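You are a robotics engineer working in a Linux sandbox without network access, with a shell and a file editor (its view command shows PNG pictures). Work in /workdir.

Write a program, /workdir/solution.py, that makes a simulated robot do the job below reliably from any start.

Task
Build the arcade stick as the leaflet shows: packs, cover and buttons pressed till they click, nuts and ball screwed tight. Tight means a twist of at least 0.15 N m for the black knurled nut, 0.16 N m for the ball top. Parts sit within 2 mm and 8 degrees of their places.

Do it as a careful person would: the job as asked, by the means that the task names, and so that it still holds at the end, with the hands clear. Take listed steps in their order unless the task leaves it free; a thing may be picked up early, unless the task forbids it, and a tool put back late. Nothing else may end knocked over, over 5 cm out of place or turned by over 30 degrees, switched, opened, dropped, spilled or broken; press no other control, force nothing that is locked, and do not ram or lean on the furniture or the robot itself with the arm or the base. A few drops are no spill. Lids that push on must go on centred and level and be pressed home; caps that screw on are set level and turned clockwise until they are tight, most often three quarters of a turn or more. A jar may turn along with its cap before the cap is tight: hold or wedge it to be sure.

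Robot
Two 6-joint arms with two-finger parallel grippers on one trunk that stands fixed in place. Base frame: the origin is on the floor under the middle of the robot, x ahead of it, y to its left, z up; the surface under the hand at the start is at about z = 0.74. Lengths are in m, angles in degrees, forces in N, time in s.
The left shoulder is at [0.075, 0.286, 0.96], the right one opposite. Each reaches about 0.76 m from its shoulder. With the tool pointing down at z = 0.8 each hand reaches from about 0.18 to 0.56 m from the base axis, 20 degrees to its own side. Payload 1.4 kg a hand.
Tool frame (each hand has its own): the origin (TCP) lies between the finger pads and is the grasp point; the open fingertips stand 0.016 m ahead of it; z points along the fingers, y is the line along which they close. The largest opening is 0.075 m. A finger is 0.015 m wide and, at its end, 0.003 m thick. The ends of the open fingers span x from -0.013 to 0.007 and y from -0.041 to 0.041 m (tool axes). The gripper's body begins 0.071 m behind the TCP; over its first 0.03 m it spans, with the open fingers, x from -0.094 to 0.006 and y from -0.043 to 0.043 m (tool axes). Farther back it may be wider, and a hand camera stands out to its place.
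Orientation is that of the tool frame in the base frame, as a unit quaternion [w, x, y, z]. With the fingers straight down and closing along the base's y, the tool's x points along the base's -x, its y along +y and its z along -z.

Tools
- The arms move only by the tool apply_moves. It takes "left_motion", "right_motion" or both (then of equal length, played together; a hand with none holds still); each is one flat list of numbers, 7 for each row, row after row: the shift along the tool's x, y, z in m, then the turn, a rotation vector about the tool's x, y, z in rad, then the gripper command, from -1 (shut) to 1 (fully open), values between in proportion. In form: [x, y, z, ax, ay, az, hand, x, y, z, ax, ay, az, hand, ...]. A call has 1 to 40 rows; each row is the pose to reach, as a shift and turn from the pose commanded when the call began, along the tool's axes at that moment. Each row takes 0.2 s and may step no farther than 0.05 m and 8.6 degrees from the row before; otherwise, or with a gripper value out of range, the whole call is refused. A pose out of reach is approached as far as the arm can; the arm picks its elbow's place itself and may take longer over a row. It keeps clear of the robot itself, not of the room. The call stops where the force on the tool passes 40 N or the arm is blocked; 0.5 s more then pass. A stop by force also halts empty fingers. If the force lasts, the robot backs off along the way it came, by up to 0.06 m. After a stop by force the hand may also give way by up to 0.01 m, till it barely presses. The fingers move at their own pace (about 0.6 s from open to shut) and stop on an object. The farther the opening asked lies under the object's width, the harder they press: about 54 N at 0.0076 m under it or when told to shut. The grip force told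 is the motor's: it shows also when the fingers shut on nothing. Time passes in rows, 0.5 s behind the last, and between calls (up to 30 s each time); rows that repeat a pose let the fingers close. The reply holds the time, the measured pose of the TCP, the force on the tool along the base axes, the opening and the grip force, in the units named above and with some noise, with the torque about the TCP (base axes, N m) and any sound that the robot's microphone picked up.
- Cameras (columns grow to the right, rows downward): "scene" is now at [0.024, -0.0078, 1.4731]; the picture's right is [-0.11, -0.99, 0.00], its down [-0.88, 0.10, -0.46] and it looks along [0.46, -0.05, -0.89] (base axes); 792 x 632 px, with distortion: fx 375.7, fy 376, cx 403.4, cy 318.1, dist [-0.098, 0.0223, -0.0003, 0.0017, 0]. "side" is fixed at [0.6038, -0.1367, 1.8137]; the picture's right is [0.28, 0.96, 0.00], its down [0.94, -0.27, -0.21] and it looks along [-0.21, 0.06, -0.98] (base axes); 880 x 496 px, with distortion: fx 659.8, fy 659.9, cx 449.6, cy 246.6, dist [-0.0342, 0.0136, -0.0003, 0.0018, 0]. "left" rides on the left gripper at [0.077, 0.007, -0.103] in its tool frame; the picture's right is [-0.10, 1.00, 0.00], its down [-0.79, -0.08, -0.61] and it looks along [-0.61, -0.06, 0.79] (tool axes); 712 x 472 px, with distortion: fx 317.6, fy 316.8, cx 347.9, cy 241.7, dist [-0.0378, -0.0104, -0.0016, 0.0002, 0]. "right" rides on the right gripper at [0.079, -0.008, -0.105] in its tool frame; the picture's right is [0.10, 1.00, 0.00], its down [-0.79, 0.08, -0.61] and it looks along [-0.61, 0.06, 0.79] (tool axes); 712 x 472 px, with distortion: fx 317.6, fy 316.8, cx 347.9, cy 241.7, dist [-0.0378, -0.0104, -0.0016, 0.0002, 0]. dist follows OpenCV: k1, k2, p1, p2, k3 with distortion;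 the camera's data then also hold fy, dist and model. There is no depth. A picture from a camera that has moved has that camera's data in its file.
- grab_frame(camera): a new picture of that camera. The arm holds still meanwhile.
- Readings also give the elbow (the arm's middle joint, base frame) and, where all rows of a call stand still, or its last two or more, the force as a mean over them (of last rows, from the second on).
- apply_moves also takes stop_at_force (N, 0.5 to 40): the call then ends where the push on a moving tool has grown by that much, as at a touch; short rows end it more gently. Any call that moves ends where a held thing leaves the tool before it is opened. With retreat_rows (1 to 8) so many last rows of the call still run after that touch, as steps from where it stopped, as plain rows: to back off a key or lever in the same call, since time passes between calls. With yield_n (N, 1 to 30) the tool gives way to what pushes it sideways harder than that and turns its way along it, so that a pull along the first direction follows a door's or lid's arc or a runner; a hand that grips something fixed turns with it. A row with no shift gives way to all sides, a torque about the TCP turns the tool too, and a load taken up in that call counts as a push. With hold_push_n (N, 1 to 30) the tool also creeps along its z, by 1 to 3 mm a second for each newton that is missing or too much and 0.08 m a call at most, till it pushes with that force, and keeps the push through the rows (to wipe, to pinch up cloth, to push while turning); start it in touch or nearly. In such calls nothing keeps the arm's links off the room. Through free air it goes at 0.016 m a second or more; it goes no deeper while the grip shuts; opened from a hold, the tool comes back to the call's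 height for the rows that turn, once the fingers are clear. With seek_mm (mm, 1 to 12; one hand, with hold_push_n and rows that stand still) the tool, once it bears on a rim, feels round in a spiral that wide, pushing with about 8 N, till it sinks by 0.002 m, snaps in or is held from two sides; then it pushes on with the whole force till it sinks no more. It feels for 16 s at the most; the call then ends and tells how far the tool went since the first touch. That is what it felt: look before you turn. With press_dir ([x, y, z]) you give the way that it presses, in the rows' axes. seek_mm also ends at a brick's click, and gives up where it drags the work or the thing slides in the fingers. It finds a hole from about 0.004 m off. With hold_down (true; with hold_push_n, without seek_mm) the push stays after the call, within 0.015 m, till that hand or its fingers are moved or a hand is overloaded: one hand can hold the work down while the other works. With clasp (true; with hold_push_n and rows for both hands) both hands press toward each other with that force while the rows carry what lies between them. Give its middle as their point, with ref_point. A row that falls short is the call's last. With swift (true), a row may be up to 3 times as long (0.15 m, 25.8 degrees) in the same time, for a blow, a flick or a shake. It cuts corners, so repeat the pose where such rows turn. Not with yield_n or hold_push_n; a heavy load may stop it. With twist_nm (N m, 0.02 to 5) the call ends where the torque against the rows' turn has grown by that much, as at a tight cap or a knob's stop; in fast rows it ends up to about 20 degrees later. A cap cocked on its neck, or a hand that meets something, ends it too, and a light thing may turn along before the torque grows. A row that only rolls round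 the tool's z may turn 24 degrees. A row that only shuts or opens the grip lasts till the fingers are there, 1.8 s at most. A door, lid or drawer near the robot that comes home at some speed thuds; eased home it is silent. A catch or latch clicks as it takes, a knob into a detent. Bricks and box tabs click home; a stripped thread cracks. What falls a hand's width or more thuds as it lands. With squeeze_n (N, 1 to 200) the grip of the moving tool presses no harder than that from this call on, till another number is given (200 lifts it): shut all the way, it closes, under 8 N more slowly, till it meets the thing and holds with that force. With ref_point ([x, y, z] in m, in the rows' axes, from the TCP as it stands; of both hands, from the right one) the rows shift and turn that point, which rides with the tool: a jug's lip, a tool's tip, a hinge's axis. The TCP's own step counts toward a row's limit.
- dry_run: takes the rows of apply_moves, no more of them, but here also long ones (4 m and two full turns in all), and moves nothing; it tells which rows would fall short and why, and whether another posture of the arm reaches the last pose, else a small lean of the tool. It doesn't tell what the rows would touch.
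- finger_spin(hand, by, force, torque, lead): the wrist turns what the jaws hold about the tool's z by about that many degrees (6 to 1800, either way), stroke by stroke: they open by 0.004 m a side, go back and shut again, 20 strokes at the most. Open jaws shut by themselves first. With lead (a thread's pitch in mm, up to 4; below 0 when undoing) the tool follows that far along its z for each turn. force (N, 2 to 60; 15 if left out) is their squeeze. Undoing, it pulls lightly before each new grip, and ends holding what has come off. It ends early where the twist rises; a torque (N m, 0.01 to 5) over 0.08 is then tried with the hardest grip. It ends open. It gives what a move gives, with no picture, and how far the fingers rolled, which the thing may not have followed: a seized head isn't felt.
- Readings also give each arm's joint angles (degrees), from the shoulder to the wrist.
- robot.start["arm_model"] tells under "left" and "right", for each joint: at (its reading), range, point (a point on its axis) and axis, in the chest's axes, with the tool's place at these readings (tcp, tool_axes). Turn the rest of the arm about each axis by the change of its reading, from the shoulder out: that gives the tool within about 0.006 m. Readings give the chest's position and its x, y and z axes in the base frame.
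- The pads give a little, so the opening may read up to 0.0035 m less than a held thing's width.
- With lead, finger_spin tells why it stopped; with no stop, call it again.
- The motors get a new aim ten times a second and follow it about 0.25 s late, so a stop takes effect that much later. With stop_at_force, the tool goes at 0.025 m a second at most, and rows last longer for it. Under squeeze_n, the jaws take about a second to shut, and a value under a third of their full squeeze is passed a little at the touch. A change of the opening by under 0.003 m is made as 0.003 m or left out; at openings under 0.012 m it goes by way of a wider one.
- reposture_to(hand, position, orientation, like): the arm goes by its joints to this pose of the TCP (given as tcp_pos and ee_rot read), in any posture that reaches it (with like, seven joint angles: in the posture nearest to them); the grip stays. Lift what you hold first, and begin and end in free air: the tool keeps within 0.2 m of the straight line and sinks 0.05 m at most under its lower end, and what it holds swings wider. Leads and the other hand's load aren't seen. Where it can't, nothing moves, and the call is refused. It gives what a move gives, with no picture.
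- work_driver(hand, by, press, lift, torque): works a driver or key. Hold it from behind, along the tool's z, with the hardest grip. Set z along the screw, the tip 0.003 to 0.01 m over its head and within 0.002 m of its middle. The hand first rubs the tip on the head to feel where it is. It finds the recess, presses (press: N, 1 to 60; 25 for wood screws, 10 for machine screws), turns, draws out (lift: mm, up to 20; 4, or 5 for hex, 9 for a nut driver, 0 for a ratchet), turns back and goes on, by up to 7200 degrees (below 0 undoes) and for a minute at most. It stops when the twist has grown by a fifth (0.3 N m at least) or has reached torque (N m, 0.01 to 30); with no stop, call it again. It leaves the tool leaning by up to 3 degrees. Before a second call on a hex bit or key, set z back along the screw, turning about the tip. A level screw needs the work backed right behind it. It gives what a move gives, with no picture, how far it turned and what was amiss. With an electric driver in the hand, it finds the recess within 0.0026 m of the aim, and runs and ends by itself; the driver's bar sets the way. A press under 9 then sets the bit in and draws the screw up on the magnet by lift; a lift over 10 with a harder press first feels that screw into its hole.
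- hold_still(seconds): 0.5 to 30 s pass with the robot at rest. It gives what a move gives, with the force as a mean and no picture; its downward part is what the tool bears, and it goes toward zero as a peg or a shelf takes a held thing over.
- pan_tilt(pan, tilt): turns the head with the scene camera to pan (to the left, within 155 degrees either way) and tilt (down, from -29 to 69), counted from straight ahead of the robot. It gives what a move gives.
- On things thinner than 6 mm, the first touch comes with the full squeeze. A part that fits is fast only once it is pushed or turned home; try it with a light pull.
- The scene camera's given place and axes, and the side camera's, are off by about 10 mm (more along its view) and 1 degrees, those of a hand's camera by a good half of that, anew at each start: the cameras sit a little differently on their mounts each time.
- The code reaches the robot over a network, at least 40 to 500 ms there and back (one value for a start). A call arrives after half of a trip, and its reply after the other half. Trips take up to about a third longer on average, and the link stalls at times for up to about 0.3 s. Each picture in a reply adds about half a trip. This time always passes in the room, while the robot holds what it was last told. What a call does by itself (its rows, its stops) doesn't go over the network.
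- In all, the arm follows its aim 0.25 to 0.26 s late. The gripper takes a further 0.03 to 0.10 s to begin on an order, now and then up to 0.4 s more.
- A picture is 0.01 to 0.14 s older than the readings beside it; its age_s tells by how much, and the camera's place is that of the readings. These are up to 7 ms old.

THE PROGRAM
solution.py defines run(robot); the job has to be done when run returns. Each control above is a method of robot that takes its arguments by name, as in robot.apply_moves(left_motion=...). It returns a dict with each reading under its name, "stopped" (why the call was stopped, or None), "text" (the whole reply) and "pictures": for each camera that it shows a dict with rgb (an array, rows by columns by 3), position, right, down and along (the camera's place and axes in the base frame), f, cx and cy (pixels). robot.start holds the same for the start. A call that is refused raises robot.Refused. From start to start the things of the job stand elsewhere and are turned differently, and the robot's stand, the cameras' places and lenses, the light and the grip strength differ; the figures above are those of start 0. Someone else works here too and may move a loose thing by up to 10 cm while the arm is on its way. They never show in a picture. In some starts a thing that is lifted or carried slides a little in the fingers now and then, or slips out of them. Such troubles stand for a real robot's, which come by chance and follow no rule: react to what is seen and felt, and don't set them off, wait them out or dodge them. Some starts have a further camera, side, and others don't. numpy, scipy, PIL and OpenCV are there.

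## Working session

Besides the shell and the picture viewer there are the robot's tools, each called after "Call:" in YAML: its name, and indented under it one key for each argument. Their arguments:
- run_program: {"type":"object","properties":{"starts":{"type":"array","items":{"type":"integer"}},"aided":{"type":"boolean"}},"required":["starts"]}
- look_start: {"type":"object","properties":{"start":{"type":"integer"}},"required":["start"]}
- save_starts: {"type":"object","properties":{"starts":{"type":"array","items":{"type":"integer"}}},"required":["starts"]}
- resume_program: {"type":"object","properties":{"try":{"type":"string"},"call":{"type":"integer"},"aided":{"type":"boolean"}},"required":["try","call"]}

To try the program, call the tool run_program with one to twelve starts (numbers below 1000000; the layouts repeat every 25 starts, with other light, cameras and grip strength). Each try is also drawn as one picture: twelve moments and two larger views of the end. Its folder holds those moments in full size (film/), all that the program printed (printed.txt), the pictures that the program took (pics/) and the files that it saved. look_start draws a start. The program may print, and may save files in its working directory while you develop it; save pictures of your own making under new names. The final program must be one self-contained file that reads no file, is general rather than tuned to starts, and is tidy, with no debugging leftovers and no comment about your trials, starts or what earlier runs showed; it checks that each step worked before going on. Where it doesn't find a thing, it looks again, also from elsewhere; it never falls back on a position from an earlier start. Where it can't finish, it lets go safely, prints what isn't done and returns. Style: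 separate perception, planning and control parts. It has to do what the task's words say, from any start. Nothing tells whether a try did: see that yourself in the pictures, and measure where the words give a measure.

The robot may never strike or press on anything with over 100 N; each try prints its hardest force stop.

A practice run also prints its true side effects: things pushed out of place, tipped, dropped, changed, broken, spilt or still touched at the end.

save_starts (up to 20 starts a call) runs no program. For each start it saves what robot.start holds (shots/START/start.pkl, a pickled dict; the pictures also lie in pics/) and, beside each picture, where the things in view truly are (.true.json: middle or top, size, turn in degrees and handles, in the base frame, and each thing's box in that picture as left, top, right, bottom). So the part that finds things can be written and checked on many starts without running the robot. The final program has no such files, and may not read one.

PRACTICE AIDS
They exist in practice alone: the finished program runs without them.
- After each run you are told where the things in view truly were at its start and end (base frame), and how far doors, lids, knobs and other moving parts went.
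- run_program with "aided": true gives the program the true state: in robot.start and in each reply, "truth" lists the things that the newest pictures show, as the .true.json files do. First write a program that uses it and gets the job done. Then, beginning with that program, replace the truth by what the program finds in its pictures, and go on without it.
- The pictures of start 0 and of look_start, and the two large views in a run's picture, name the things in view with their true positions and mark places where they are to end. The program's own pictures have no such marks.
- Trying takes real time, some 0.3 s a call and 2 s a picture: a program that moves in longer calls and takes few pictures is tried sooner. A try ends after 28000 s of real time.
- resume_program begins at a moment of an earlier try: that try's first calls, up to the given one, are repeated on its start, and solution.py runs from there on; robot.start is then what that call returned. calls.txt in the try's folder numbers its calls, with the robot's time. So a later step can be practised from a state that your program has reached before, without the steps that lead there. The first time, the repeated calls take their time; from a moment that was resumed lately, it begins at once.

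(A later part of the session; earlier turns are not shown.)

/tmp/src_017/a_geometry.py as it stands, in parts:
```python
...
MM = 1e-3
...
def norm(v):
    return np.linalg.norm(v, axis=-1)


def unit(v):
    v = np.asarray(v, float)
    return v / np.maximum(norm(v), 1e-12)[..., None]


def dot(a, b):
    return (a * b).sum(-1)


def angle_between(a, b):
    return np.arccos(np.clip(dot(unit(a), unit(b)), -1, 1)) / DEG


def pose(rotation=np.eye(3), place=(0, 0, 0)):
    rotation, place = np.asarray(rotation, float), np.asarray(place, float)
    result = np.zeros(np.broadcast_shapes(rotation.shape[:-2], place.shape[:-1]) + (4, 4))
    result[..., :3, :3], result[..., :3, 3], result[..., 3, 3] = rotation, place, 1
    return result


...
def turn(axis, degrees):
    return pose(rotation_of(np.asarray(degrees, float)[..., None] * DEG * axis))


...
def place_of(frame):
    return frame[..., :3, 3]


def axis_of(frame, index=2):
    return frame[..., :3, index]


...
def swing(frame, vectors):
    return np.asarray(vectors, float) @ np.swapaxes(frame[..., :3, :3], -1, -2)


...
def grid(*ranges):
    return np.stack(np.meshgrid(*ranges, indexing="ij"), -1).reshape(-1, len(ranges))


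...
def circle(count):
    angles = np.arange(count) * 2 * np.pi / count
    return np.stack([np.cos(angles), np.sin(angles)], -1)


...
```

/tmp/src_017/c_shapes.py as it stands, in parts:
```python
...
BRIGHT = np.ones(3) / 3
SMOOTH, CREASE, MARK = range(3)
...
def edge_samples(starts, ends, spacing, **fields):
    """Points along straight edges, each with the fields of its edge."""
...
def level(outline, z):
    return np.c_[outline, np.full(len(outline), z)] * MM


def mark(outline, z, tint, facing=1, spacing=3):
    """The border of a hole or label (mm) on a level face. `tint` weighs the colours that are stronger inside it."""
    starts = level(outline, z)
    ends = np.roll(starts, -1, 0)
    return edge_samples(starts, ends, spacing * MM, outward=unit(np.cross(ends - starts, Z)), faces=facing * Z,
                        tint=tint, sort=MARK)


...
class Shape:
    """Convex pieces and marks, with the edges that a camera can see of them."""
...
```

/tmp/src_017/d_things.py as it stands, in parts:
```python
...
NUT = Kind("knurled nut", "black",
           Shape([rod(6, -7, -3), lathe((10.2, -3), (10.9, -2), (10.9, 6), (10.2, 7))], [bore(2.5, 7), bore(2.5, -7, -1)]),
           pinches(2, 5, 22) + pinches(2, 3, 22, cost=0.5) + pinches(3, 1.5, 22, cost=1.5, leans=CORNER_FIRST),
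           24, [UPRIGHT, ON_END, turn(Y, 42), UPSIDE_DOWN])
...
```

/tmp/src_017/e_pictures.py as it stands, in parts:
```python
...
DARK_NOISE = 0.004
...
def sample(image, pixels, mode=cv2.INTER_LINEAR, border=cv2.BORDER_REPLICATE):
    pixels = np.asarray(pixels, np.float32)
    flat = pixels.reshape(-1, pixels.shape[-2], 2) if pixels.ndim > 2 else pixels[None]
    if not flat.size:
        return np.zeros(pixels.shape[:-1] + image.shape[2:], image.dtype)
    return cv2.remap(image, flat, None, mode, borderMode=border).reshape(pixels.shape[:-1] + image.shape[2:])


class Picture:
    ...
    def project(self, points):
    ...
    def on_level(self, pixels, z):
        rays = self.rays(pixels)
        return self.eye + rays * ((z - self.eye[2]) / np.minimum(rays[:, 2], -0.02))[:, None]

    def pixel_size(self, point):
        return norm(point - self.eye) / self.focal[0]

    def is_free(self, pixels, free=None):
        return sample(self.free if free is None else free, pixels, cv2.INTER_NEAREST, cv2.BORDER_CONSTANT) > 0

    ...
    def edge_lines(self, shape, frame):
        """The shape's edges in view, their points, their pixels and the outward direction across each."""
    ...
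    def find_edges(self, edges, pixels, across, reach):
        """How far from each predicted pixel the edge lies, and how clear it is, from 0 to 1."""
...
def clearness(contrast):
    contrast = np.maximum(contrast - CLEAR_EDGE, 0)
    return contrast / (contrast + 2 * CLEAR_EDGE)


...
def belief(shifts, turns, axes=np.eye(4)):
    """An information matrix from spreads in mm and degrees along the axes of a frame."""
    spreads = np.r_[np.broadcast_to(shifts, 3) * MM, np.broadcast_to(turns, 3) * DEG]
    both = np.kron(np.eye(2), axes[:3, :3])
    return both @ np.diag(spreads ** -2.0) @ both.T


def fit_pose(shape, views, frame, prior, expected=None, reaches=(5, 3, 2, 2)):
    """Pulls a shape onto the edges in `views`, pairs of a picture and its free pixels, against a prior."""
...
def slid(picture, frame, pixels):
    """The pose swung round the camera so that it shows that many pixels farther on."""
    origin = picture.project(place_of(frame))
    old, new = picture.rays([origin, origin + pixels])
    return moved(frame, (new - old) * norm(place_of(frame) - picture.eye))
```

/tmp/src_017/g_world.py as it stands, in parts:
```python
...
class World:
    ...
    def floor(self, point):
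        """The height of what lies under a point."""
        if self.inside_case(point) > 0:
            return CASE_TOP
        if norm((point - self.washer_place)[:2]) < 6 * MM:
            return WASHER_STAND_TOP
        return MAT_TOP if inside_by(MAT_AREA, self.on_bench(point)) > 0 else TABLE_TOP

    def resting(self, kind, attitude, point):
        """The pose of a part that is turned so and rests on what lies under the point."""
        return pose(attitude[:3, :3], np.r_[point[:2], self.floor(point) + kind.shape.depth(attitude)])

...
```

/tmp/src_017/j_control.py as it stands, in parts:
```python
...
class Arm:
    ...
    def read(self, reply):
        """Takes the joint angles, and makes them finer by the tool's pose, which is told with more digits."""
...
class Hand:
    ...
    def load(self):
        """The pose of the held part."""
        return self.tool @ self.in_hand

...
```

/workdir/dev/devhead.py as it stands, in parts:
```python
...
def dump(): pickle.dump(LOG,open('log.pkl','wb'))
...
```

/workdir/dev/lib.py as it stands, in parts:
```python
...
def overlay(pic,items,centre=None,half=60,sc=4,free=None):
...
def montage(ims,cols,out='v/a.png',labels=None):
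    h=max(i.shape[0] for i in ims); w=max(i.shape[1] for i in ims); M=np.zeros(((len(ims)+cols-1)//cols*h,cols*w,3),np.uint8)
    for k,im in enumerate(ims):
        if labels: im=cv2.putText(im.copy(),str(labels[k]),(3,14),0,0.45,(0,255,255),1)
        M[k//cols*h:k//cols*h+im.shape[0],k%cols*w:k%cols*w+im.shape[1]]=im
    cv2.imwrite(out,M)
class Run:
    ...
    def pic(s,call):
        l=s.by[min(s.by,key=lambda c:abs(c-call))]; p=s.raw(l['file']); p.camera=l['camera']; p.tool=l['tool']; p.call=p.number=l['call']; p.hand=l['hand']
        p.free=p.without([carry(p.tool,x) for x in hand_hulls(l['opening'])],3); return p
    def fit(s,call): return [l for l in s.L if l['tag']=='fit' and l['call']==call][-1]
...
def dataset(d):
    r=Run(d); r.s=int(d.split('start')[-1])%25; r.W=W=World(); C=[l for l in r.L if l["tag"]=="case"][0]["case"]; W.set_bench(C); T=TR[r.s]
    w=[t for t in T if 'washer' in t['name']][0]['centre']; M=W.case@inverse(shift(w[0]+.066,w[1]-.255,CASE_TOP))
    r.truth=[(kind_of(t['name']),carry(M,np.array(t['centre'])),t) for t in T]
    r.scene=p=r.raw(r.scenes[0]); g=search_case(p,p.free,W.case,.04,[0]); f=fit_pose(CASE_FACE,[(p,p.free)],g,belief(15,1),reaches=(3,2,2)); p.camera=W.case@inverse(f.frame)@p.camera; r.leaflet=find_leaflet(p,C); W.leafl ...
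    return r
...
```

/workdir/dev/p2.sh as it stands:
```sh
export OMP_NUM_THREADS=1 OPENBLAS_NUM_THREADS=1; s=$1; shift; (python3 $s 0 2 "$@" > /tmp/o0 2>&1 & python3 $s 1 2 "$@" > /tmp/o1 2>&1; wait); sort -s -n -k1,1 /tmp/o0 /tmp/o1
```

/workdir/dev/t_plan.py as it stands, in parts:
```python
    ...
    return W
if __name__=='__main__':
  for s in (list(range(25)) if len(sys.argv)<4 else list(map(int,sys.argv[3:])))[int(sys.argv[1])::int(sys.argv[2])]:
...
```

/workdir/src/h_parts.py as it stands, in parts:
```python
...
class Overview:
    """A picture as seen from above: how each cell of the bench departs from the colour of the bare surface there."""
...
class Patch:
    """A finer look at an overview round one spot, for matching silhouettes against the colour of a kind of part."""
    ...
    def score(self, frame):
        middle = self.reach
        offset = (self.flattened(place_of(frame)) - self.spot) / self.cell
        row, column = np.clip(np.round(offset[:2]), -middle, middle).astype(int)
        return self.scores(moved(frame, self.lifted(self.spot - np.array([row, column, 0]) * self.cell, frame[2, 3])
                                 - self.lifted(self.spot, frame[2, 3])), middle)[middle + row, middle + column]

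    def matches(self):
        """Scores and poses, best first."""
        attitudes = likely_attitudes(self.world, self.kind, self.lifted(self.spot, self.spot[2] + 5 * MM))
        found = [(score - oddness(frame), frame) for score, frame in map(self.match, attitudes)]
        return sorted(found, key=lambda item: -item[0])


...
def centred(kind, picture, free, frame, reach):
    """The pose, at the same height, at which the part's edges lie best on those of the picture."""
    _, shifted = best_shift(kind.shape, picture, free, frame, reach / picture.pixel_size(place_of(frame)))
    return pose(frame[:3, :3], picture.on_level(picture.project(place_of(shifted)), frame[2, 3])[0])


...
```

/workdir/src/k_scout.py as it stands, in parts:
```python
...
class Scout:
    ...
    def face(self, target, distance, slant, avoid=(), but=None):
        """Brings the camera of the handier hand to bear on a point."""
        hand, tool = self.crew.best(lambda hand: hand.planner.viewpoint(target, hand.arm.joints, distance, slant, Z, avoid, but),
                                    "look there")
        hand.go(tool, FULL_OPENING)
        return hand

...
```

View /workdir/v/a.png

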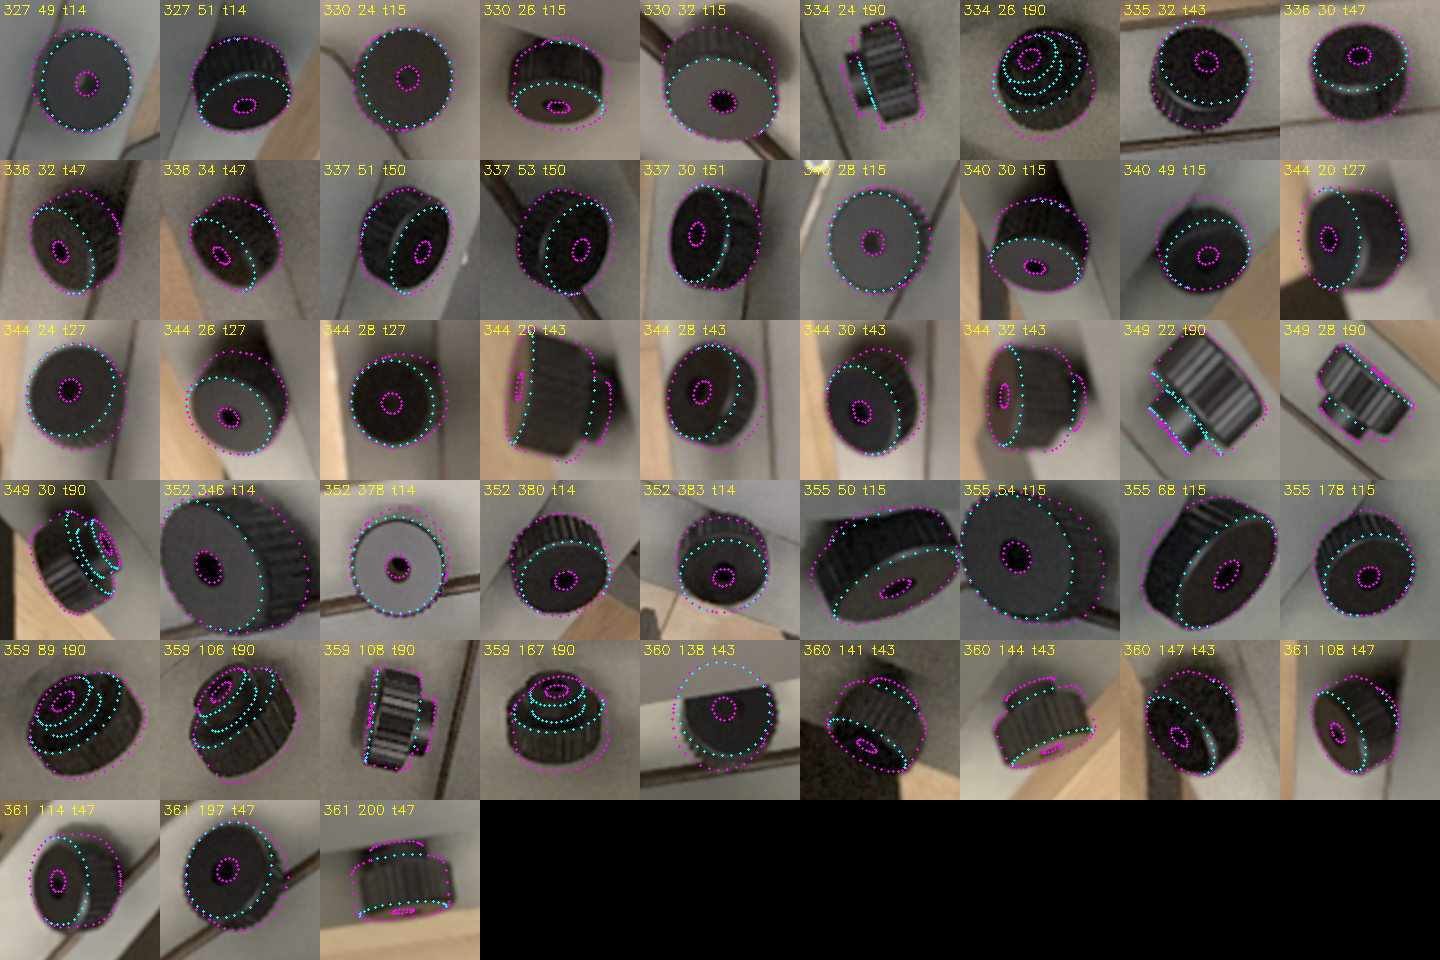

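```bash
cd /workdir; cat > dev/t_nutfeat.py <<'E'
exec(open('/workdir/dev/lib.py').read())
G=[g for g in pickle.load(open('dev/nuts.pkl','rb')) if g['kind']=='knurled nut']
G=[g for g in G if g['tilt']>3]+[g for g in G if g['tilt']<=3][::3]
OUT=[]; RUN={}; t0=time.time(); rng=np.random.default_rng(0)
for gi,g in list(enumerate(G))[int(sys.argv[1])::int(sys.argv[2])]:
    r=RUN.get(g['d']) or dataset(g['d']); RUN={g['d']:r}; W=r.W; c=place_of(g['frame'])
    for call in g['calls']:
        p=r.pic(call); ov=Overview(W,p); guess=c+np.r_[rng.normal(0,.003,2),0]
        spot=p.on_level(p.project(guess),W.floor(guess))[0]; patch=Patch(ov,NUT,p.free,spot,20*MM); H=[]
        for sc,f in patch.matches():
            f=centred(NUT,p,p.free,f,3*MM); fit=fit_pose(NUT.shape,[(p,p.free)],f,belief((10,10,3),(12,12,20)),reaches=(6,3,2))
            H.append(dict(first=sc,frame=fit.frame,ev=fit.evidence,sil=patch.score(fit.frame),start=f))
        ref=fit_pose(NUT.shape,[(p,p.free)],g['frame'],belief(1.5,4))
        OUT.append(dict(g=gi,d=g['d'],call=call,H=H,truth=g['frame'],tilt=g['tilt'],ref=dict(frame=ref.frame,ev=ref.evidence,sil=patch.score(ref.frame))))
pickle.dump(OUT,open('/tmp/nf%s.pkl'%sys.argv[1],'wb')); print(0,len(OUT),time.time()-t0)
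E
bash dev/p2.sh dev/t_nutfeat.py
cat > /tmp/a.py <<'E'
exec(open('/workdir/dev/lib.py').read())
O=sorted(pickle.load(open('/tmp/nf0.pkl','rb'))+pickle.load(open('/tmp/nf1.pkl','rb')),key=lambda o:(o['g'],o['call']))
for o in O:
    for h in o['H']: h['ang']=angle_between(axis_of(h['frame']),axis_of(o['truth'])); h['pos']=norm(place_of(h['frame'])-place_of(o['truth']))/MM
    good=[h for h in o['H'] if h['ang']<12 and h['pos']<5]; bad=[h for h in o['H'] if h['ang']>25 or h['pos']>8]
    S=lambda h:h['ev']+h['sil']; b=max(bad,key=S); gd=max(good,key=S) if good else None
    print(o['d'][-3:],o['call'],'t%d'%o['tilt'],'ref %.2f %.2f'%(o['ref']['ev'],o['ref']['sil']),'| good',len(good),'%.2f %.2f'%(gd['ev'],gd['sil']) if gd else '-','| bad %.2f %.2f ang %.0f tilt %.0f pos %.0f'%(b['ev'],b['sil'],b['ang'],angle_between(axis_of(b['frame']),Z),b['pos']),'WRONG' if not gd or S(b)>S(gd) else '')
E
python3 /tmp/a.py
```

```text
0 39 39.53160524368286
0 40 41.49561548233032
327 49 t14 ref 1.19 0.80 | good 8 1.27 0.81 | bad 0.81 0.82 ang 177 tilt 169 pos 4 
327 51 t14 ref 0.92 0.48 | good 5 0.95 0.49 | bad 0.72 0.48 ang 101 tilt 95 pos 2 
330 24 t15 ref 0.96 0.72 | good 3 1.08 0.73 | bad 0.79 0.71 ang 175 tilt 169 pos 4 
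330 26 t15 ref 0.92 0.39 | good 3 0.90 0.39 | bad 0.59 0.39 ang 54 tilt 66 pos 3 
330 32 t15 ref 0.93 0.56 | good 6 0.94 0.56 | bad 0.64 0.56 ang 46 tilt 44 pos 2 
334 24 t90 ref 0.63 0.68 | good 3 1.01 0.68 | bad 0.86 0.71 ang 91 tilt 177 pos 5 
334 26 t90 ref 0.73 0.44 | good 3 0.78 0.44 | bad 0.83 0.44 ang 133 tilt 46 pos 5 WRONG
335 32 t43 ref 1.04 0.77 | good 6 1.07 0.77 | bad 0.89 0.76 ang 77 tilt 34 pos 1 
336 30 t47 ref 0.85 0.81 | good 6 0.97 0.81 | bad 0.87 0.80 ang 55 tilt 32 pos 3 
336 32 t47 ref 0.74 0.54 | good 5 0.82 0.53 | bad 0.64 0.54 ang 110 tilt 80 pos 4 
336 34 t47 ref 0.75 0.57 | good 7 0.77 0.57 | bad 0.70 0.54 ang 60 tilt 37 pos 2 
337 51 t50 ref 0.83 0.80 | good 6 0.84 0.79 | bad 0.72 0.78 ang 102 tilt 53 pos 2 
337 53 t50 ref 0.86 0.44 | good 7 0.90 0.44 | bad 0.75 0.47 ang 59 tilt 31 pos 2 
337 30 t51 ref 0.80 0.65 | good 6 0.88 0.63 | bad 0.79 0.61 ang 54 tilt 37 pos 4 
340 28 t15 ref 1.15 0.69 | good 8 1.20 0.69 | bad 0.78 0.69 ang 42 tilt 47 pos 2 
340 30 t15 ref 0.83 0.49 | good 3 0.81 0.49 | bad 0.51 0.55 ang 39 tilt 34 pos 5 
340 49 t15 ref 0.95 0.20 | good 5 0.97 0.19 | bad 0.78 0.20 ang 43 tilt 40 pos 3 
344 20 t27 ref 0.77 0.58 | good 6 0.80 0.59 | bad 0.72 0.59 ang 53 tilt 39 pos 1 
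344 24 t27 ref 1.08 0.74 | good 9 1.13 0.73 | bad 0.74 0.74 ang 45 tilt 36 pos 2 
344 26 t27 ref 0.94 0.43 | good 9 0.99 0.43 | bad 0.63 0.44 ang 54 tilt 39 pos 1 
344 28 t27 ref 0.79 0.31 | good 8 0.84 0.30 | bad 0.63 0.34 ang 44 tilt 38 pos 6 
344 20 t43 ref 0.69 0.27 | good 3 0.28 0.65 | bad 0.68 0.48 ang 93 tilt 89 pos 7 WRONG
344 28 t43 ref 0.96 0.81 | good 7 0.98 0.81 | bad 0.83 0.81 ang 52 tilt 30 pos 3 
344 30 t43 ref 0.83 0.45 | good 7 0.86 0.43 | bad 0.72 0.46 ang 45 tilt 35 pos 2 
344 32 t43 ref 0.68 0.25 | good 3 0.72 0.25 | bad 0.47 0.63 ang 135 tilt 93 pos 5 WRONG
349 22 t90 ref 0.84 0.59 | good 1 0.86 0.59 | bad 0.75 0.62 ang 85 tilt 171 pos 6 
349 28 t90 ref 0.77 0.78 | good 1 0.79 0.79 | bad 0.83 0.65 ang 91 tilt 179 pos 4 
349 30 t90 ref 0.88 0.27 | good 0 - | bad 0.48 0.32 ang 44 tilt 96 pos 12 WRONG
352 346 t14 ref 0.91 0.39 | good 1 0.89 0.38 | bad 0.52 0.67 ang 38 tilt 42 pos 6 
352 378 t14 ref 0.98 0.34 | good 1 0.87 0.40 | bad 0.80 0.36 ang 31 tilt 29 pos 3 
352 380 t14 ref 1.05 0.74 | good 7 1.12 0.74 | bad 0.92 0.75 ang 43 tilt 46 pos 3 
352 383 t14 ref 1.08 0.70 | good 9 1.17 0.70 | bad 0.88 0.68 ang 165 tilt 175 pos 2 
355 50 t15 ref 0.86 0.74 | good 3 0.89 0.74 | bad 0.59 0.74 ang 160 tilt 169 pos 3 
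355 54 t15 ref 1.01 0.57 | good 7 1.02 0.57 | bad 0.64 0.58 ang 50 tilt 39 pos 2 
355 68 t15 ref 0.89 0.85 | good 6 0.99 0.84 | bad 0.85 0.85 ang 104 tilt 90 pos 3 
355 178 t15 ref 1.05 0.82 | good 9 1.12 0.83 | bad 0.94 0.83 ang 44 tilt 44 pos 2 
355 180 t15 ref 0.69 0.07 | good 0 - | bad 0.37 0.31 ang 102 tilt 88 pos 11 WRONG
355 182 t15 ref 1.19 0.70 | good 10 1.19 0.71 | bad 0.85 0.70 ang 48 tilt 43 pos 3 
359 89 t90 ref 0.93 0.54 | good 3 0.99 0.55 | bad 0.88 0.54 ang 129 tilt 40 pos 4 
359 106 t90 ref 0.91 0.71 | good 3 0.94 0.71 | bad 0.72 0.71 ang 59 tilt 32 pos 2 
359 108 t90 ref 0.71 0.46 | good 2 0.77 0.45 | bad 0.92 0.67 ang 95 tilt 174 pos 6 WRONG
359 167 t90 ref 1.06 0.68 | good 3 1.14 0.68 | bad 0.92 0.67 ang 102 tilt 168 pos 5 
359 175 t90 ref 0.78 0.38 | good 3 0.81 0.38 | bad 0.79 0.37 ang 119 tilt 48 pos 5 
360 138 t43 ref 0.57 0.34 | good 2 0.43 0.37 | bad 0.65 0.49 ang 109 tilt 69 pos 5 WRONG
360 141 t43 ref 0.54 -0.26 | good 0 - | bad 0.53 0.20 ang 128 tilt 95 pos 12 WRONG
360 144 t43 ref 0.96 0.21 | good 4 0.98 0.21 | bad 0.54 0.31 ang 134 tilt 177 pos 4 
360 147 t43 ref 0.53 0.34 | good 0 - | bad 0.56 0.30 ang 45 tilt 87 pos 10 WRONG
360 167 t43 ref 0.83 0.06 | good 0 - | bad 0.54 0.13 ang 19 tilt 40 pos 19 WRONG
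360 171 t43 ref 0.76 -0.06 | good 0 - | bad 0.53 0.22 ang 19 tilt 34 pos 19 WRONG
361 108 t47 ref 0.76 0.60 | good 7 0.83 0.60 | bad 0.56 0.60 ang 59 tilt 92 pos 2 
361 114 t47 ref 0.86 0.56 | good 7 0.93 0.58 | bad 0.70 0.55 ang 104 tilt 80 pos 4 
361 197 t47 ref 1.10 0.69 | good 7 1.15 0.70 | bad 0.78 0.69 ang 69 tilt 33 pos 3 
361 200 t47 ref 0.63 0.30 | good 2 0.57 0.32 | bad 0.61 0.39 ang 87 tilt 85 pos 6 WRONG
361 202 t47 ref 0.73 0.28 | good 4 0.54 0.38 | bad 0.44 0.42 ang 49 tilt 2 pos 4 
325 49 t0 ref 1.10 0.82 | good 1 1.12 0.81 | bad 0.85 0.81 ang 47 tilt 47 pos 1 
328 45 t0 ref 1.00 -0.02 | good 0 - | bad 0.56 0.10 ang 32 tilt 32 pos 5 WRONG
331 14 t0 ref 1.16 0.02 | good 0 - | bad 0.67 0.15 ang 26 tilt 26 pos 5 WRONG
333 20 t0 ref 1.15 0.70 | good 1 1.15 0.69 | bad 0.83 0.67 ang 177 tilt 177 pos 3 
333 22 t0 ref 0.09 0.34 | good 0 - | bad 0.86 0.37 ang 177 tilt 177 pos 7 WRONG
336 30 t0 ref 1.17 0.83 | good 2 1.23 0.83 | bad 0.95 0.83 ang 177 tilt 177 pos 4 
336 34 t0 ref 0.88 0.12 | good 0 - | bad 0.47 0.13 ang 81 tilt 81 pos 5 WRONG
340 28 t0 ref 1.17 0.51 | good 1 1.19 0.51 | bad 0.90 0.51 ang 176 tilt 176 pos 3 
340 49 t0 ref 0.62 0.14 | good 1 1.12 0.19 | bad 0.85 0.18 ang 40 tilt 40 pos 3 
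342 39 t0 ref 1.17 0.13 | good 1 0.45 0.16 | bad 0.69 0.23 ang 82 tilt 82 pos 7 WRONG
342 43 t0 ref 1.05 -0.02 | good 0 - | bad 0.44 0.12 ang 89 tilt 89 pos 18 WRONG
346 26 t0 ref 1.14 0.67 | good 2 1.14 0.68 | bad 0.92 0.67 ang 177 tilt 177 pos 2 
346 30 t0 ref 0.93 0.24 | good 0 - | bad 0.60 0.19 ang 41 tilt 41 pos 7 WRONG
350 205 t0 ref 1.33 0.80 | good 1 1.34 0.80 | bad 0.96 0.81 ang 178 tilt 178 pos 2 
350 209 t0 ref 1.28 0.64 | good 1 1.29 0.64 | bad 0.94 0.63 ang 176 tilt 176 pos 3 
351 74 t0 ref 1.09 0.76 | good 1 1.04 0.77 | bad 0.80 0.75 ang 178 tilt 178 pos 4 
351 91 t0 ref 1.07 0.48 | good 1 1.08 0.47 | bad 0.67 0.48 ang 46 tilt 46 pos 3 
353 325 t0 ref 1.23 0.89 | good 2 1.24 0.89 | bad 0.96 0.89 ang 176 tilt 176 pos 3 
353 328 t0 ref 1.09 0.35 | good 1 0.36 0.36 | bad 0.60 0.35 ang 44 tilt 44 pos 3 WRONG
355 107 t0 ref 1.15 0.67 | good 2 1.18 0.67 | bad 0.89 0.68 ang 175 tilt 175 pos 3 
355 110 t0 ref 1.05 0.62 | good 2 1.07 0.61 | bad 0.83 0.61 ang 46 tilt 46 pos 2 
357 101 t0 ref 1.01 0.72 | good 1 1.02 0.73 | bad 0.84 0.72 ang 178 tilt 178 pos 3 
357 118 t0 ref 1.17 0.74 | good 1 1.18 0.75 | bad 0.84 0.74 ang 47 tilt 47 pos 4 
359 112 t0 ref 1.26 0.67 | good 2 1.27 0.67 | bad 1.08 0.67 ang 177 tilt 177 pos 2 
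359 114 t0 ref 0.98 0.28 | good 2 1.00 0.29 | bad 0.84 0.28 ang 178 tilt 178 pos 4 
```

```bash
cd /workdir; cat > /tmp/a.py <<'E'
exec(open('/workdir/dev/lib.py').read())
O=sorted(pickle.load(open('/tmp/nf0.pkl','rb'))+pickle.load(open('/tmp/nf1.pkl','rb')),key=lambda o:(o['g'],o['call']))
ims=[];labs=[]; RUN={}
for o in O:
    if o['ref']['sil']<.28 or o['ref']['ev']<.5:
        r=RUN.get(o['d']) or dataset(o['d']); RUN={o['d']:r}; p=r.pic(o['call']); c=place_of(o['truth']); half=int(.035/p.pixel_size(c))
        ims.append(overlay(p,[(NUT.shape,o['ref']['frame'])],c,half,90/half)); labs.append('%s %d %.2f'%(o['d'][-3:],o['call'],o['ref']['sil']))
        ov=Overview(r.W,p); pa=Patch(ov,NUT,p.free,p.on_level(p.project(c),r.W.floor(c))[0],10*MM)
        im=np.dstack([pa.like*255+(1-pa.usable)*90,pa.like*255,pa.like*255]).clip(0,255).astype(np.uint8)[::-1,::-1]; ims.append(cv2.resize(im,(180,180),interpolation=0)); labs.append('')
montage(ims,8,labels=labs)
E
python3 /tmp/a.py
```

```text
(no output)
```

View /workdir/v/a.png

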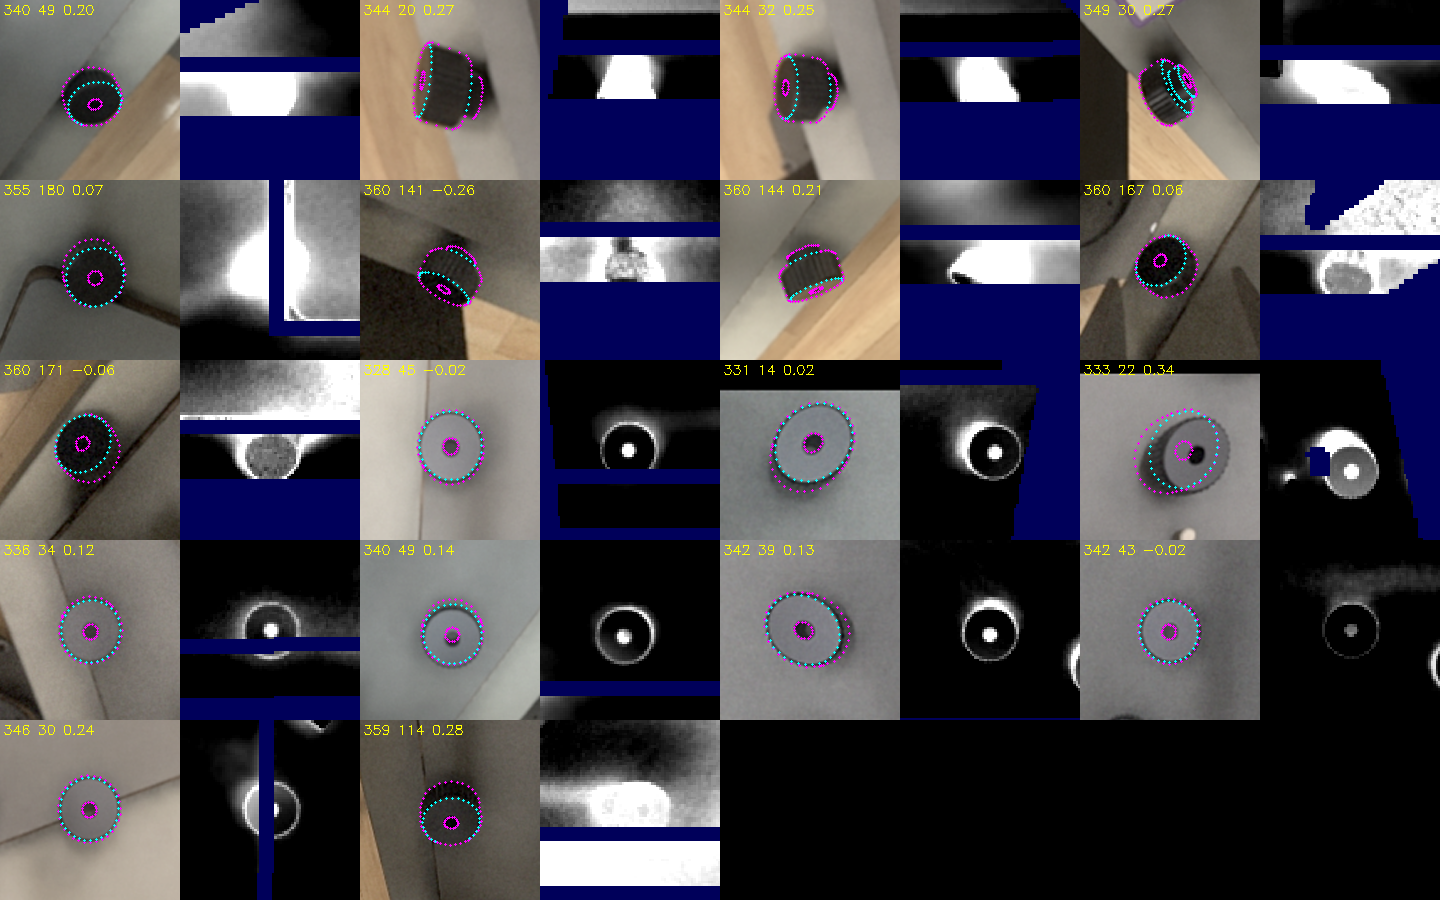

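```bash
cd /workdir; cat > dev/t_nutfeat.py <<'E'
exec(open('/workdir/dev/lib.py').read())
G=[g for g in pickle.load(open('dev/nuts.pkl','rb')) if g['kind']=='knurled nut']
G=[g for g in G if g['tilt']>3]+[g for g in G if g['tilt']<=3][::3]
DARK=copy.copy(NUT.shape); DARK.tint=-BRIGHT
def blanks():
    E=[]
    for r,z,n in ((4.5,7,1),(6.5,7,1),(8.5,7,1),(4.2,-7,-1),(8.2,-3,-1)):
        E.append(mark(circle(16)*r,z,0*BRIGHT,n,spacing=4))
        c=circle(16); E.append(edge_samples(level(c*(r-.5),z),level(c*(r+.5),z),4*MM,outward=np.c_[-c[:,1],c[:,0],0*c[:,0]],faces=n*Z,sort=MARK))
    for r,z in((10.9,-.3),(10.9,2),(10.9,4.3),(6,-5)):
        s=level(circle(24)*(r+.15),z); e=np.roll(s,-1,0); E.append(edge_samples(s,e,4*MM,outward=Z,faces=unit((s+e)*[1,1,0])[:,None],sort=MARK))
    sh=Shape(NUT.shape.pieces); sh.edges=np.concatenate(E); return sh
BL=blanks()
def grads(p):
    if not hasattr(p,'G'):
        L=np.log(p.light.mean(-1)+DARK_NOISE); p.G=np.dstack([cv2.Sobel(L,cv2.CV_32F,1,0),cv2.Sobel(L,cv2.CV_32F,0,1)])/4
    return p.G
def slide(shape,p,free,frame,reach,stride=1.5):
    edges,_,px,ac=p.edge_lines(shape,frame); ev=max(1,len(edges)//70); edges,px,ac=edges[::ev],px[::ev],ac[::ev]
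    st=np.arange(-(reach//stride),reach//stride+1)*stride; sh=grid(st,st); pl=px+sh[:,None]; g=sample(grads(p),pl)
    a=g[...,0]*ac[:,0]+g[...,1]*ac[:,1]; b=abs(g[...,0]*ac[:,1]-g[...,1]*ac[:,0]); a=np.where(edges['tint'].any(1),a,abs(a))
    shown=p.is_free(pl,free); sc=(clearness(a-1.5*b)*shown).sum(1)/np.maximum(shown.sum(1),.7*len(edges)+1); i=sc.argmax()
    f=slid(p,frame,sh[i]); return sc[i],pose(frame[:3,:3],p.on_level(p.project(place_of(f)),frame[2,3])[0])
def feats(p,free,frame):
    out={}
    for nm,shape in(('u',NUT.shape),('d',DARK)):
        edges,pts,px,ac=p.edge_lines(shape,frame); shown=p.is_free(px,free); edges,px,ac=edges[shown],px[shown],ac[shown]
        if len(edges)<4: return None
        off,cl=p.find_edges(edges,px,ac,2); g=sample(grads(p),px+off[:,None]*ac); cs=dot(g,ac)**2/(dot(g,g)+1e-9)
        outer=(edges['sort']==MARK)&(edges['piece']>=0); bore=edges['piece']<0
        out[nm]=dict(off=off,cl=cl,cs=cs,outer=outer,bore=bore)
    edges,pts,px,ac=p.edge_lines(BL,frame); face=dot(swing(frame,edges['faces'][:,0]),unit(p.eye-pts)); k=p.is_free(px,free)&(face>.3)
    g=sample(grads(p),px[k]); out['blank']=abs(dot(g,ac[k])); out['face']=face[k]; out['wall']=abs(edges['outward'][k][:,2])>.9; out['stripe']=abs(g[:,0]*ac[k][:,1]-g[:,1]*ac[k][:,0])
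    return out
if __name__=='__main__':
  OUT=[]; RUN={}; t0=time.time(); rng=np.random.default_rng(0)
  ATT=[turn(Z,y)@turn(Y,t) for t,n in((0,1),(15,6),(30,12),(45,16),(90,24),(180,1)) for y in np.arange(n)*360/n]
  for gi,g in list(enumerate(G))[int(sys.argv[1])::int(sys.argv[2])]:
    r=RUN.get(g['d']) or dataset(g['d']); RUN={g['d']:r}; W=r.W; c=place_of(g['frame'])
    for call in g['calls']:
        p=r.pic(call); ov=Overview(W,p); guess=c+np.r_[rng.normal(0,.003,2),0]
        spot=p.on_level(p.project(guess),W.floor(guess))[0]; patch=Patch(ov,NUT,p.free,spot,20*MM); H=[]
        for A in ATT:
            sc,f=slide(DARK,p,p.free,W.resting(NUT,A,guess),20*MM/p.pixel_size(guess))
            fit=fit_pose(DARK,[(p,p.free)],f,belief((10,10,3),(12,12,20)),reaches=(4,3,2))
            H.append(dict(first=sc,frame=fit.frame,ev=fit.evidence,sil=patch.score(fit.frame),start=f,F=feats(p,p.free,fit.frame)))
        ref=fit_pose(DARK,[(p,p.free)],g['frame'],belief(1.5,4))
        OUT.append(dict(g=gi,d=g['d'],call=call,H=H,truth=g['frame'],tilt=g['tilt'],ref=dict(frame=ref.frame,ev=ref.evidence,sil=patch.score(ref.frame),F=feats(p,p.free,ref.frame))))
  pickle.dump(OUT,open('/tmp/nf%s.pkl'%sys.argv[1],'wb')); print(0,len(OUT),time.time()-t0)
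E
bash dev/p2.sh dev/t_nutfeat.py
cat > /tmp/a.py <<'E'
exec(open('/workdir/dev/lib.py').read())
O=sorted(pickle.load(open('/tmp/nf0.pkl','rb'))+pickle.load(open('/tmp/nf1.pkl','rb')),key=lambda o:(o['g'],o['call']))
O=[o for o in O if (o['d'][-3:],o['call'])!=('333',22)]
for o in O:
    o['H']=[h for h in o['H'] if h['F']]
    for h in o['H']: h['ang']=angle_between(axis_of(h['frame']),axis_of(o['truth'])); h['pos']=norm(place_of(h['frame'])-place_of(o['truth']))/MM
def test(name,S,loud=False):
    M=[]
    for o in O:
        good=[h for h in o['H'] if h['ang']<14 and h['pos']<5.5]; bad=[h for h in o['H'] if h['ang']>25 or h['pos']>8]
        b=max(bad,key=S); gd=max(good,key=S) if good else None; M.append(S(gd)-S(b) if gd else -1)
        if loud and M[-1]<.1: print('  ',o['d'][-3:],o['call'],'t%d'%o['tilt'],'ref %.2f'%S(o['ref']),'good',len(good),'%.2f'%S(gd) if gd else '-','| bad %.2f ang %.0f tilt %.0f pos %.0f'%(S(b),b['ang'],angle_between(axis_of(b['frame']),Z),b['pos']))
    M=np.array(M); print(name,'wrong',(M<0).sum(),'close',(M<.1).sum(),'median %.2f'%np.median(M),'q10 %.2f'%np.quantile(M,.1))
def ev(h,k='d',pw=0,sig=.7,wi=.2,wo=.4,wb=1):
    F=h['F'][k]; a=F['cl']*np.exp(-.5*(F['off']/sig)**2)*F['cs']**pw
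    return .4+((a-np.where(F['outer'],wo,wi))*np.where(F['bore'],wb,1)).sum()/(F['outer'].sum()+5)
def clutter(h): F=h['F']; return (clearness(F['blank'])*F['face']).sum()/(F['face'].sum()+1)
if __name__=='__main__':
  test('first',lambda h:h.get('first',0)); test('ev',lambda h:h['ev']); test('ev+sil',lambda h:h['ev']+h['sil']); test('ev+.3sil',lambda h:h['ev']+.3*h['sil'])
  for k in 'ud':
    for pw in(0,2,6): test('ev %s %d'%(k,pw),lambda h:ev(h,k,pw))
  for w in(.5,1,2): test('ev-clutter %.1f'%w,lambda h:h['ev']-w*clutter(h)); test('ev6-clutter %.1f'%w,lambda h:ev(h,'d',6)-w*clutter(h))
  test('x',lambda h:ev(h,'d',6)-clutter(h),True)
E
python3 /tmp/a.py
```

```text
0 39 61.61654019355774
0 40 64.27063918113708
first wrong 19 close 43 median 0.09 q10 -0.07
ev wrong 5 close 18 median 0.21 q10 0.03
ev+sil wrong 5 close 17 median 0.22 q10 0.03
ev+.3sil wrong 5 close 18 median 0.22 q10 0.03
ev u 0 wrong 7 close 19 median 0.22 q10 0.01
ev u 2 wrong 6 close 13 median 0.22 q10 0.04
ev u 6 wrong 7 close 16 median 0.20 q10 0.02
ev d 0 wrong 6 close 17 median 0.22 q10 0.04
ev d 2 wrong 5 close 14 median 0.23 q10 0.05
ev d 6 wrong 6 close 15 median 0.23 q10 0.07
ev-clutter 0.5 wrong 6 close 16 median 0.27 q10 0.05
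ev6-clutter 0.5 wrong 6 close 14 median 0.27 q10 0.06
ev-clutter 1.0 wrong 8 close 16 median 0.29 q10 0.01
ev6-clutter 1.0 wrong 7 close 16 median 0.31 q10 0.01
ev-clutter 2.0 wrong 10 close 17 median 0.32 q10 -0.04
ev6-clutter 2.0 wrong 10 close 16 median 0.32 q10 -0.05
   334 26 t90 ref 0.40 good 3 0.43 | bad 0.50 ang 174 tilt 86 pos 4
   336 34 t47 ref 0.22 good 5 0.25 | bad 0.23 ang 73 tilt 36 pos 3
   337 51 t50 ref 0.52 good 3 0.48 | bad 0.38 ang 55 tilt 8 pos 4
   337 53 t50 ref 0.57 good 5 0.57 | bad 0.50 ang 50 tilt 31 pos 2
   337 30 t51 ref 0.53 good 4 0.52 | bad 0.47 ang 50 tilt 11 pos 3
   344 20 t27 ref 0.17 good 9 0.18 | bad 0.17 ang 113 tilt 90 pos 29
   344 32 t43 ref -0.03 good 4 -0.02 | bad -0.10 ang 32 tilt 13 pos 2
   359 89 t90 ref 0.47 good 3 0.58 | bad 0.55 ang 172 tilt 85 pos 3
   359 108 t90 ref 0.18 good 2 0.19 | bad 0.46 ang 176 tilt 88 pos 4
   359 175 t90 ref 0.36 good 3 0.41 | bad 0.46 ang 169 tilt 83 pos 2
   360 138 t43 ref 0.22 good 3 0.23 | bad 0.13 ang 47 tilt 9 pos 6
   360 141 t43 ref 0.05 good 2 0.08 | bad 0.09 ang 76 tilt 47 pos 3
   360 147 t43 ref 0.10 good 4 0.12 | bad 0.25 ang 46 tilt 89 pos 11
   361 108 t47 ref 0.09 good 5 0.18 | bad 0.16 ang 134 tilt 87 pos 12
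   361 114 t47 ref 0.24 good 4 0.29 | bad 0.39 ang 50 tilt 97 pos 27
   361 202 t47 ref 0.24 good 4 0.25 | bad 0.36 ang 94 tilt 90 pos 28
x wrong 7 close 16 median 0.31 q10 0.01
```

```bash
cd /workdir; cat > /tmp/b.py <<'E'
__name__='x'; exec(open('/tmp/a.py').read())
test('x',lambda h:h['ev']+.3*h['sil'],True)
test('x',lambda h:ev(h,'d',2)+.3*h['sil'],True)
for wi in(.2,.3,.4,.5):
  for wb in(1,2):
    for pw in (0,3): test('wi %.1f wb %d pw %d'%(wi,wb,pw),lambda h:ev(h,'d',pw,wi=wi,wb=wb)+.3*h['sil'])
for sig in(.4,1): test('sig %.1f'%sig,lambda h:ev(h,'d',3,sig,wi=.3)+.3*h['sil'])
E
python3 /tmp/b.py
```

```text
   334 26 t90 ref 0.86 good 3 0.87 | bad 0.95 ang 126 tilt 54 pos 4
   336 30 t47 ref 1.09 good 3 1.20 | bad 1.17 ang 54 tilt 27 pos 3
   336 34 t47 ref 0.92 good 5 0.96 | bad 0.89 ang 61 tilt 32 pos 1
   337 53 t50 ref 1.00 good 5 0.99 | bad 0.92 ang 61 tilt 28 pos 2
   337 30 t51 ref 1.00 good 4 1.06 | bad 1.04 ang 50 tilt 11 pos 3
   344 20 t43 ref 0.77 good 2 0.78 | bad 0.78 ang 92 tilt 88 pos 7
   344 32 t43 ref 0.76 good 4 0.78 | bad 0.70 ang 66 tilt 27 pos 3
   349 22 t90 ref 1.01 good 3 1.04 | bad 0.97 ang 83 tilt 172 pos 6
   349 28 t90 ref 0.99 good 3 1.03 | bad 0.95 ang 86 tilt 176 pos 3
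   359 89 t90 ref 1.09 good 3 1.15 | bad 1.06 ang 126 tilt 38 pos 4
   359 108 t90 ref 0.88 good 2 0.94 | bad 1.15 ang 87 tilt 177 pos 5
   359 175 t90 ref 0.89 good 3 0.91 | bad 0.89 ang 169 tilt 83 pos 2
   360 138 t43 ref 0.64 good 3 0.65 | bad 0.61 ang 57 tilt 18 pos 3
   360 141 t43 ref 0.46 good 2 0.47 | bad 0.56 ang 43 tilt 84 pos 2
   360 147 t43 ref 0.63 good 4 0.74 | bad 0.70 ang 47 tilt 23 pos 2
   360 167 t43 ref 0.84 good 5 0.89 | bad 0.88 ang 56 tilt 36 pos 3
   361 200 t47 ref 0.69 good 2 0.72 | bad 0.62 ang 77 tilt 35 pos 3
   361 202 t47 ref 0.66 good 4 0.68 | bad 0.72 ang 94 tilt 90 pos 28
x wrong 5 close 18 median 0.22 q10 0.03
   334 26 t90 ref 0.77 good 3 0.80 | bad 0.89 ang 132 tilt 46 pos 5
   336 30 t47 ref 1.05 good 3 1.15 | bad 1.09 ang 54 tilt 27 pos 3
   337 53 t50 ref 0.90 good 5 0.91 | bad 0.83 ang 50 tilt 20 pos 3
   337 30 t51 ref 0.96 good 4 1.00 | bad 0.95 ang 50 tilt 11 pos 3
   344 20 t43 ref 0.68 good 2 0.69 | bad 0.64 ang 92 tilt 88 pos 7
   344 28 t43 ref 1.16 good 7 1.18 | bad 1.09 ang 49 tilt 30 pos 3
   344 32 t43 ref 0.66 good 4 0.66 | bad 0.56 ang 65 tilt 50 pos 2
   359 89 t90 ref 1.00 good 3 1.09 | bad 1.00 ang 126 tilt 38 pos 4
   359 108 t90 ref 0.68 good 2 0.70 | bad 1.00 ang 176 tilt 88 pos 4
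   359 175 t90 ref 0.79 good 3 0.83 | bad 0.82 ang 169 tilt 83 pos 2
   360 138 t43 ref 0.57 good 3 0.58 | bad 0.50 ang 57 tilt 18 pos 3
   360 141 t43 ref 0.30 good 2 0.33 | bad 0.32 ang 76 tilt 47 pos 3
   360 147 t43 ref 0.55 good 4 0.65 | bad 0.59 ang 70 tilt 44 pos 3
   360 167 t43 ref 0.79 good 5 0.85 | bad 0.82 ang 56 tilt 36 pos 3
   361 202 t47 ref 0.56 good 4 0.58 | bad 0.69 ang 94 tilt 90 pos 28
x wrong 3 close 15 median 0.26 q10 0.06
wi 0.2 wb 1 pw 0 wrong 5 close 16 median 0.24 q10 0.03
wi 0.2 wb 1 pw 3 wrong 4 close 16 median 0.26 q10 0.06
wi 0.2 wb 2 pw 0 wrong 7 close 16 median 0.30 q10 0.01
wi 0.2 wb 2 pw 3 wrong 4 close 10 median 0.32 q10 0.06
wi 0.3 wb 1 pw 0 wrong 5 close 12 median 0.26 q10 0.04
wi 0.3 wb 1 pw 3 wrong 4 close 13 median 0.24 q10 0.09
wi 0.3 wb 2 pw 0 wrong 6 close 14 median 0.34 q10 0.03
wi 0.3 wb 2 pw 3 wrong 4 close 11 median 0.34 q10 0.08
wi 0.4 wb 1 pw 0 wrong 5 close 12 median 0.25 q10 0.06
wi 0.4 wb 1 pw 3 wrong 5 close 13 median 0.24 q10 0.06
wi 0.4 wb 2 pw 0 wrong 7 close 14 median 0.34 q10 0.05
wi 0.4 wb 2 pw 3 wrong 7 close 11 median 0.36 q10 0.05
wi 0.5 wb 1 pw 0 wrong 5 close 9 median 0.24 q10 0.09
wi 0.5 wb 1 pw 3 wrong 4 close 15 median 0.24 q10 0.04
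wi 0.5 wb 2 pw 0 wrong 7 close 16 median 0.34 q10 0.01
wi 0.5 wb 2 pw 3 wrong 7 close 13 median 0.35 q10 0.01
sig 0.4 wrong 5 close 16 median 0.20 q10 0.05
sig 1.0 wrong 4 close 15 median 0.26 q10 0.05
```

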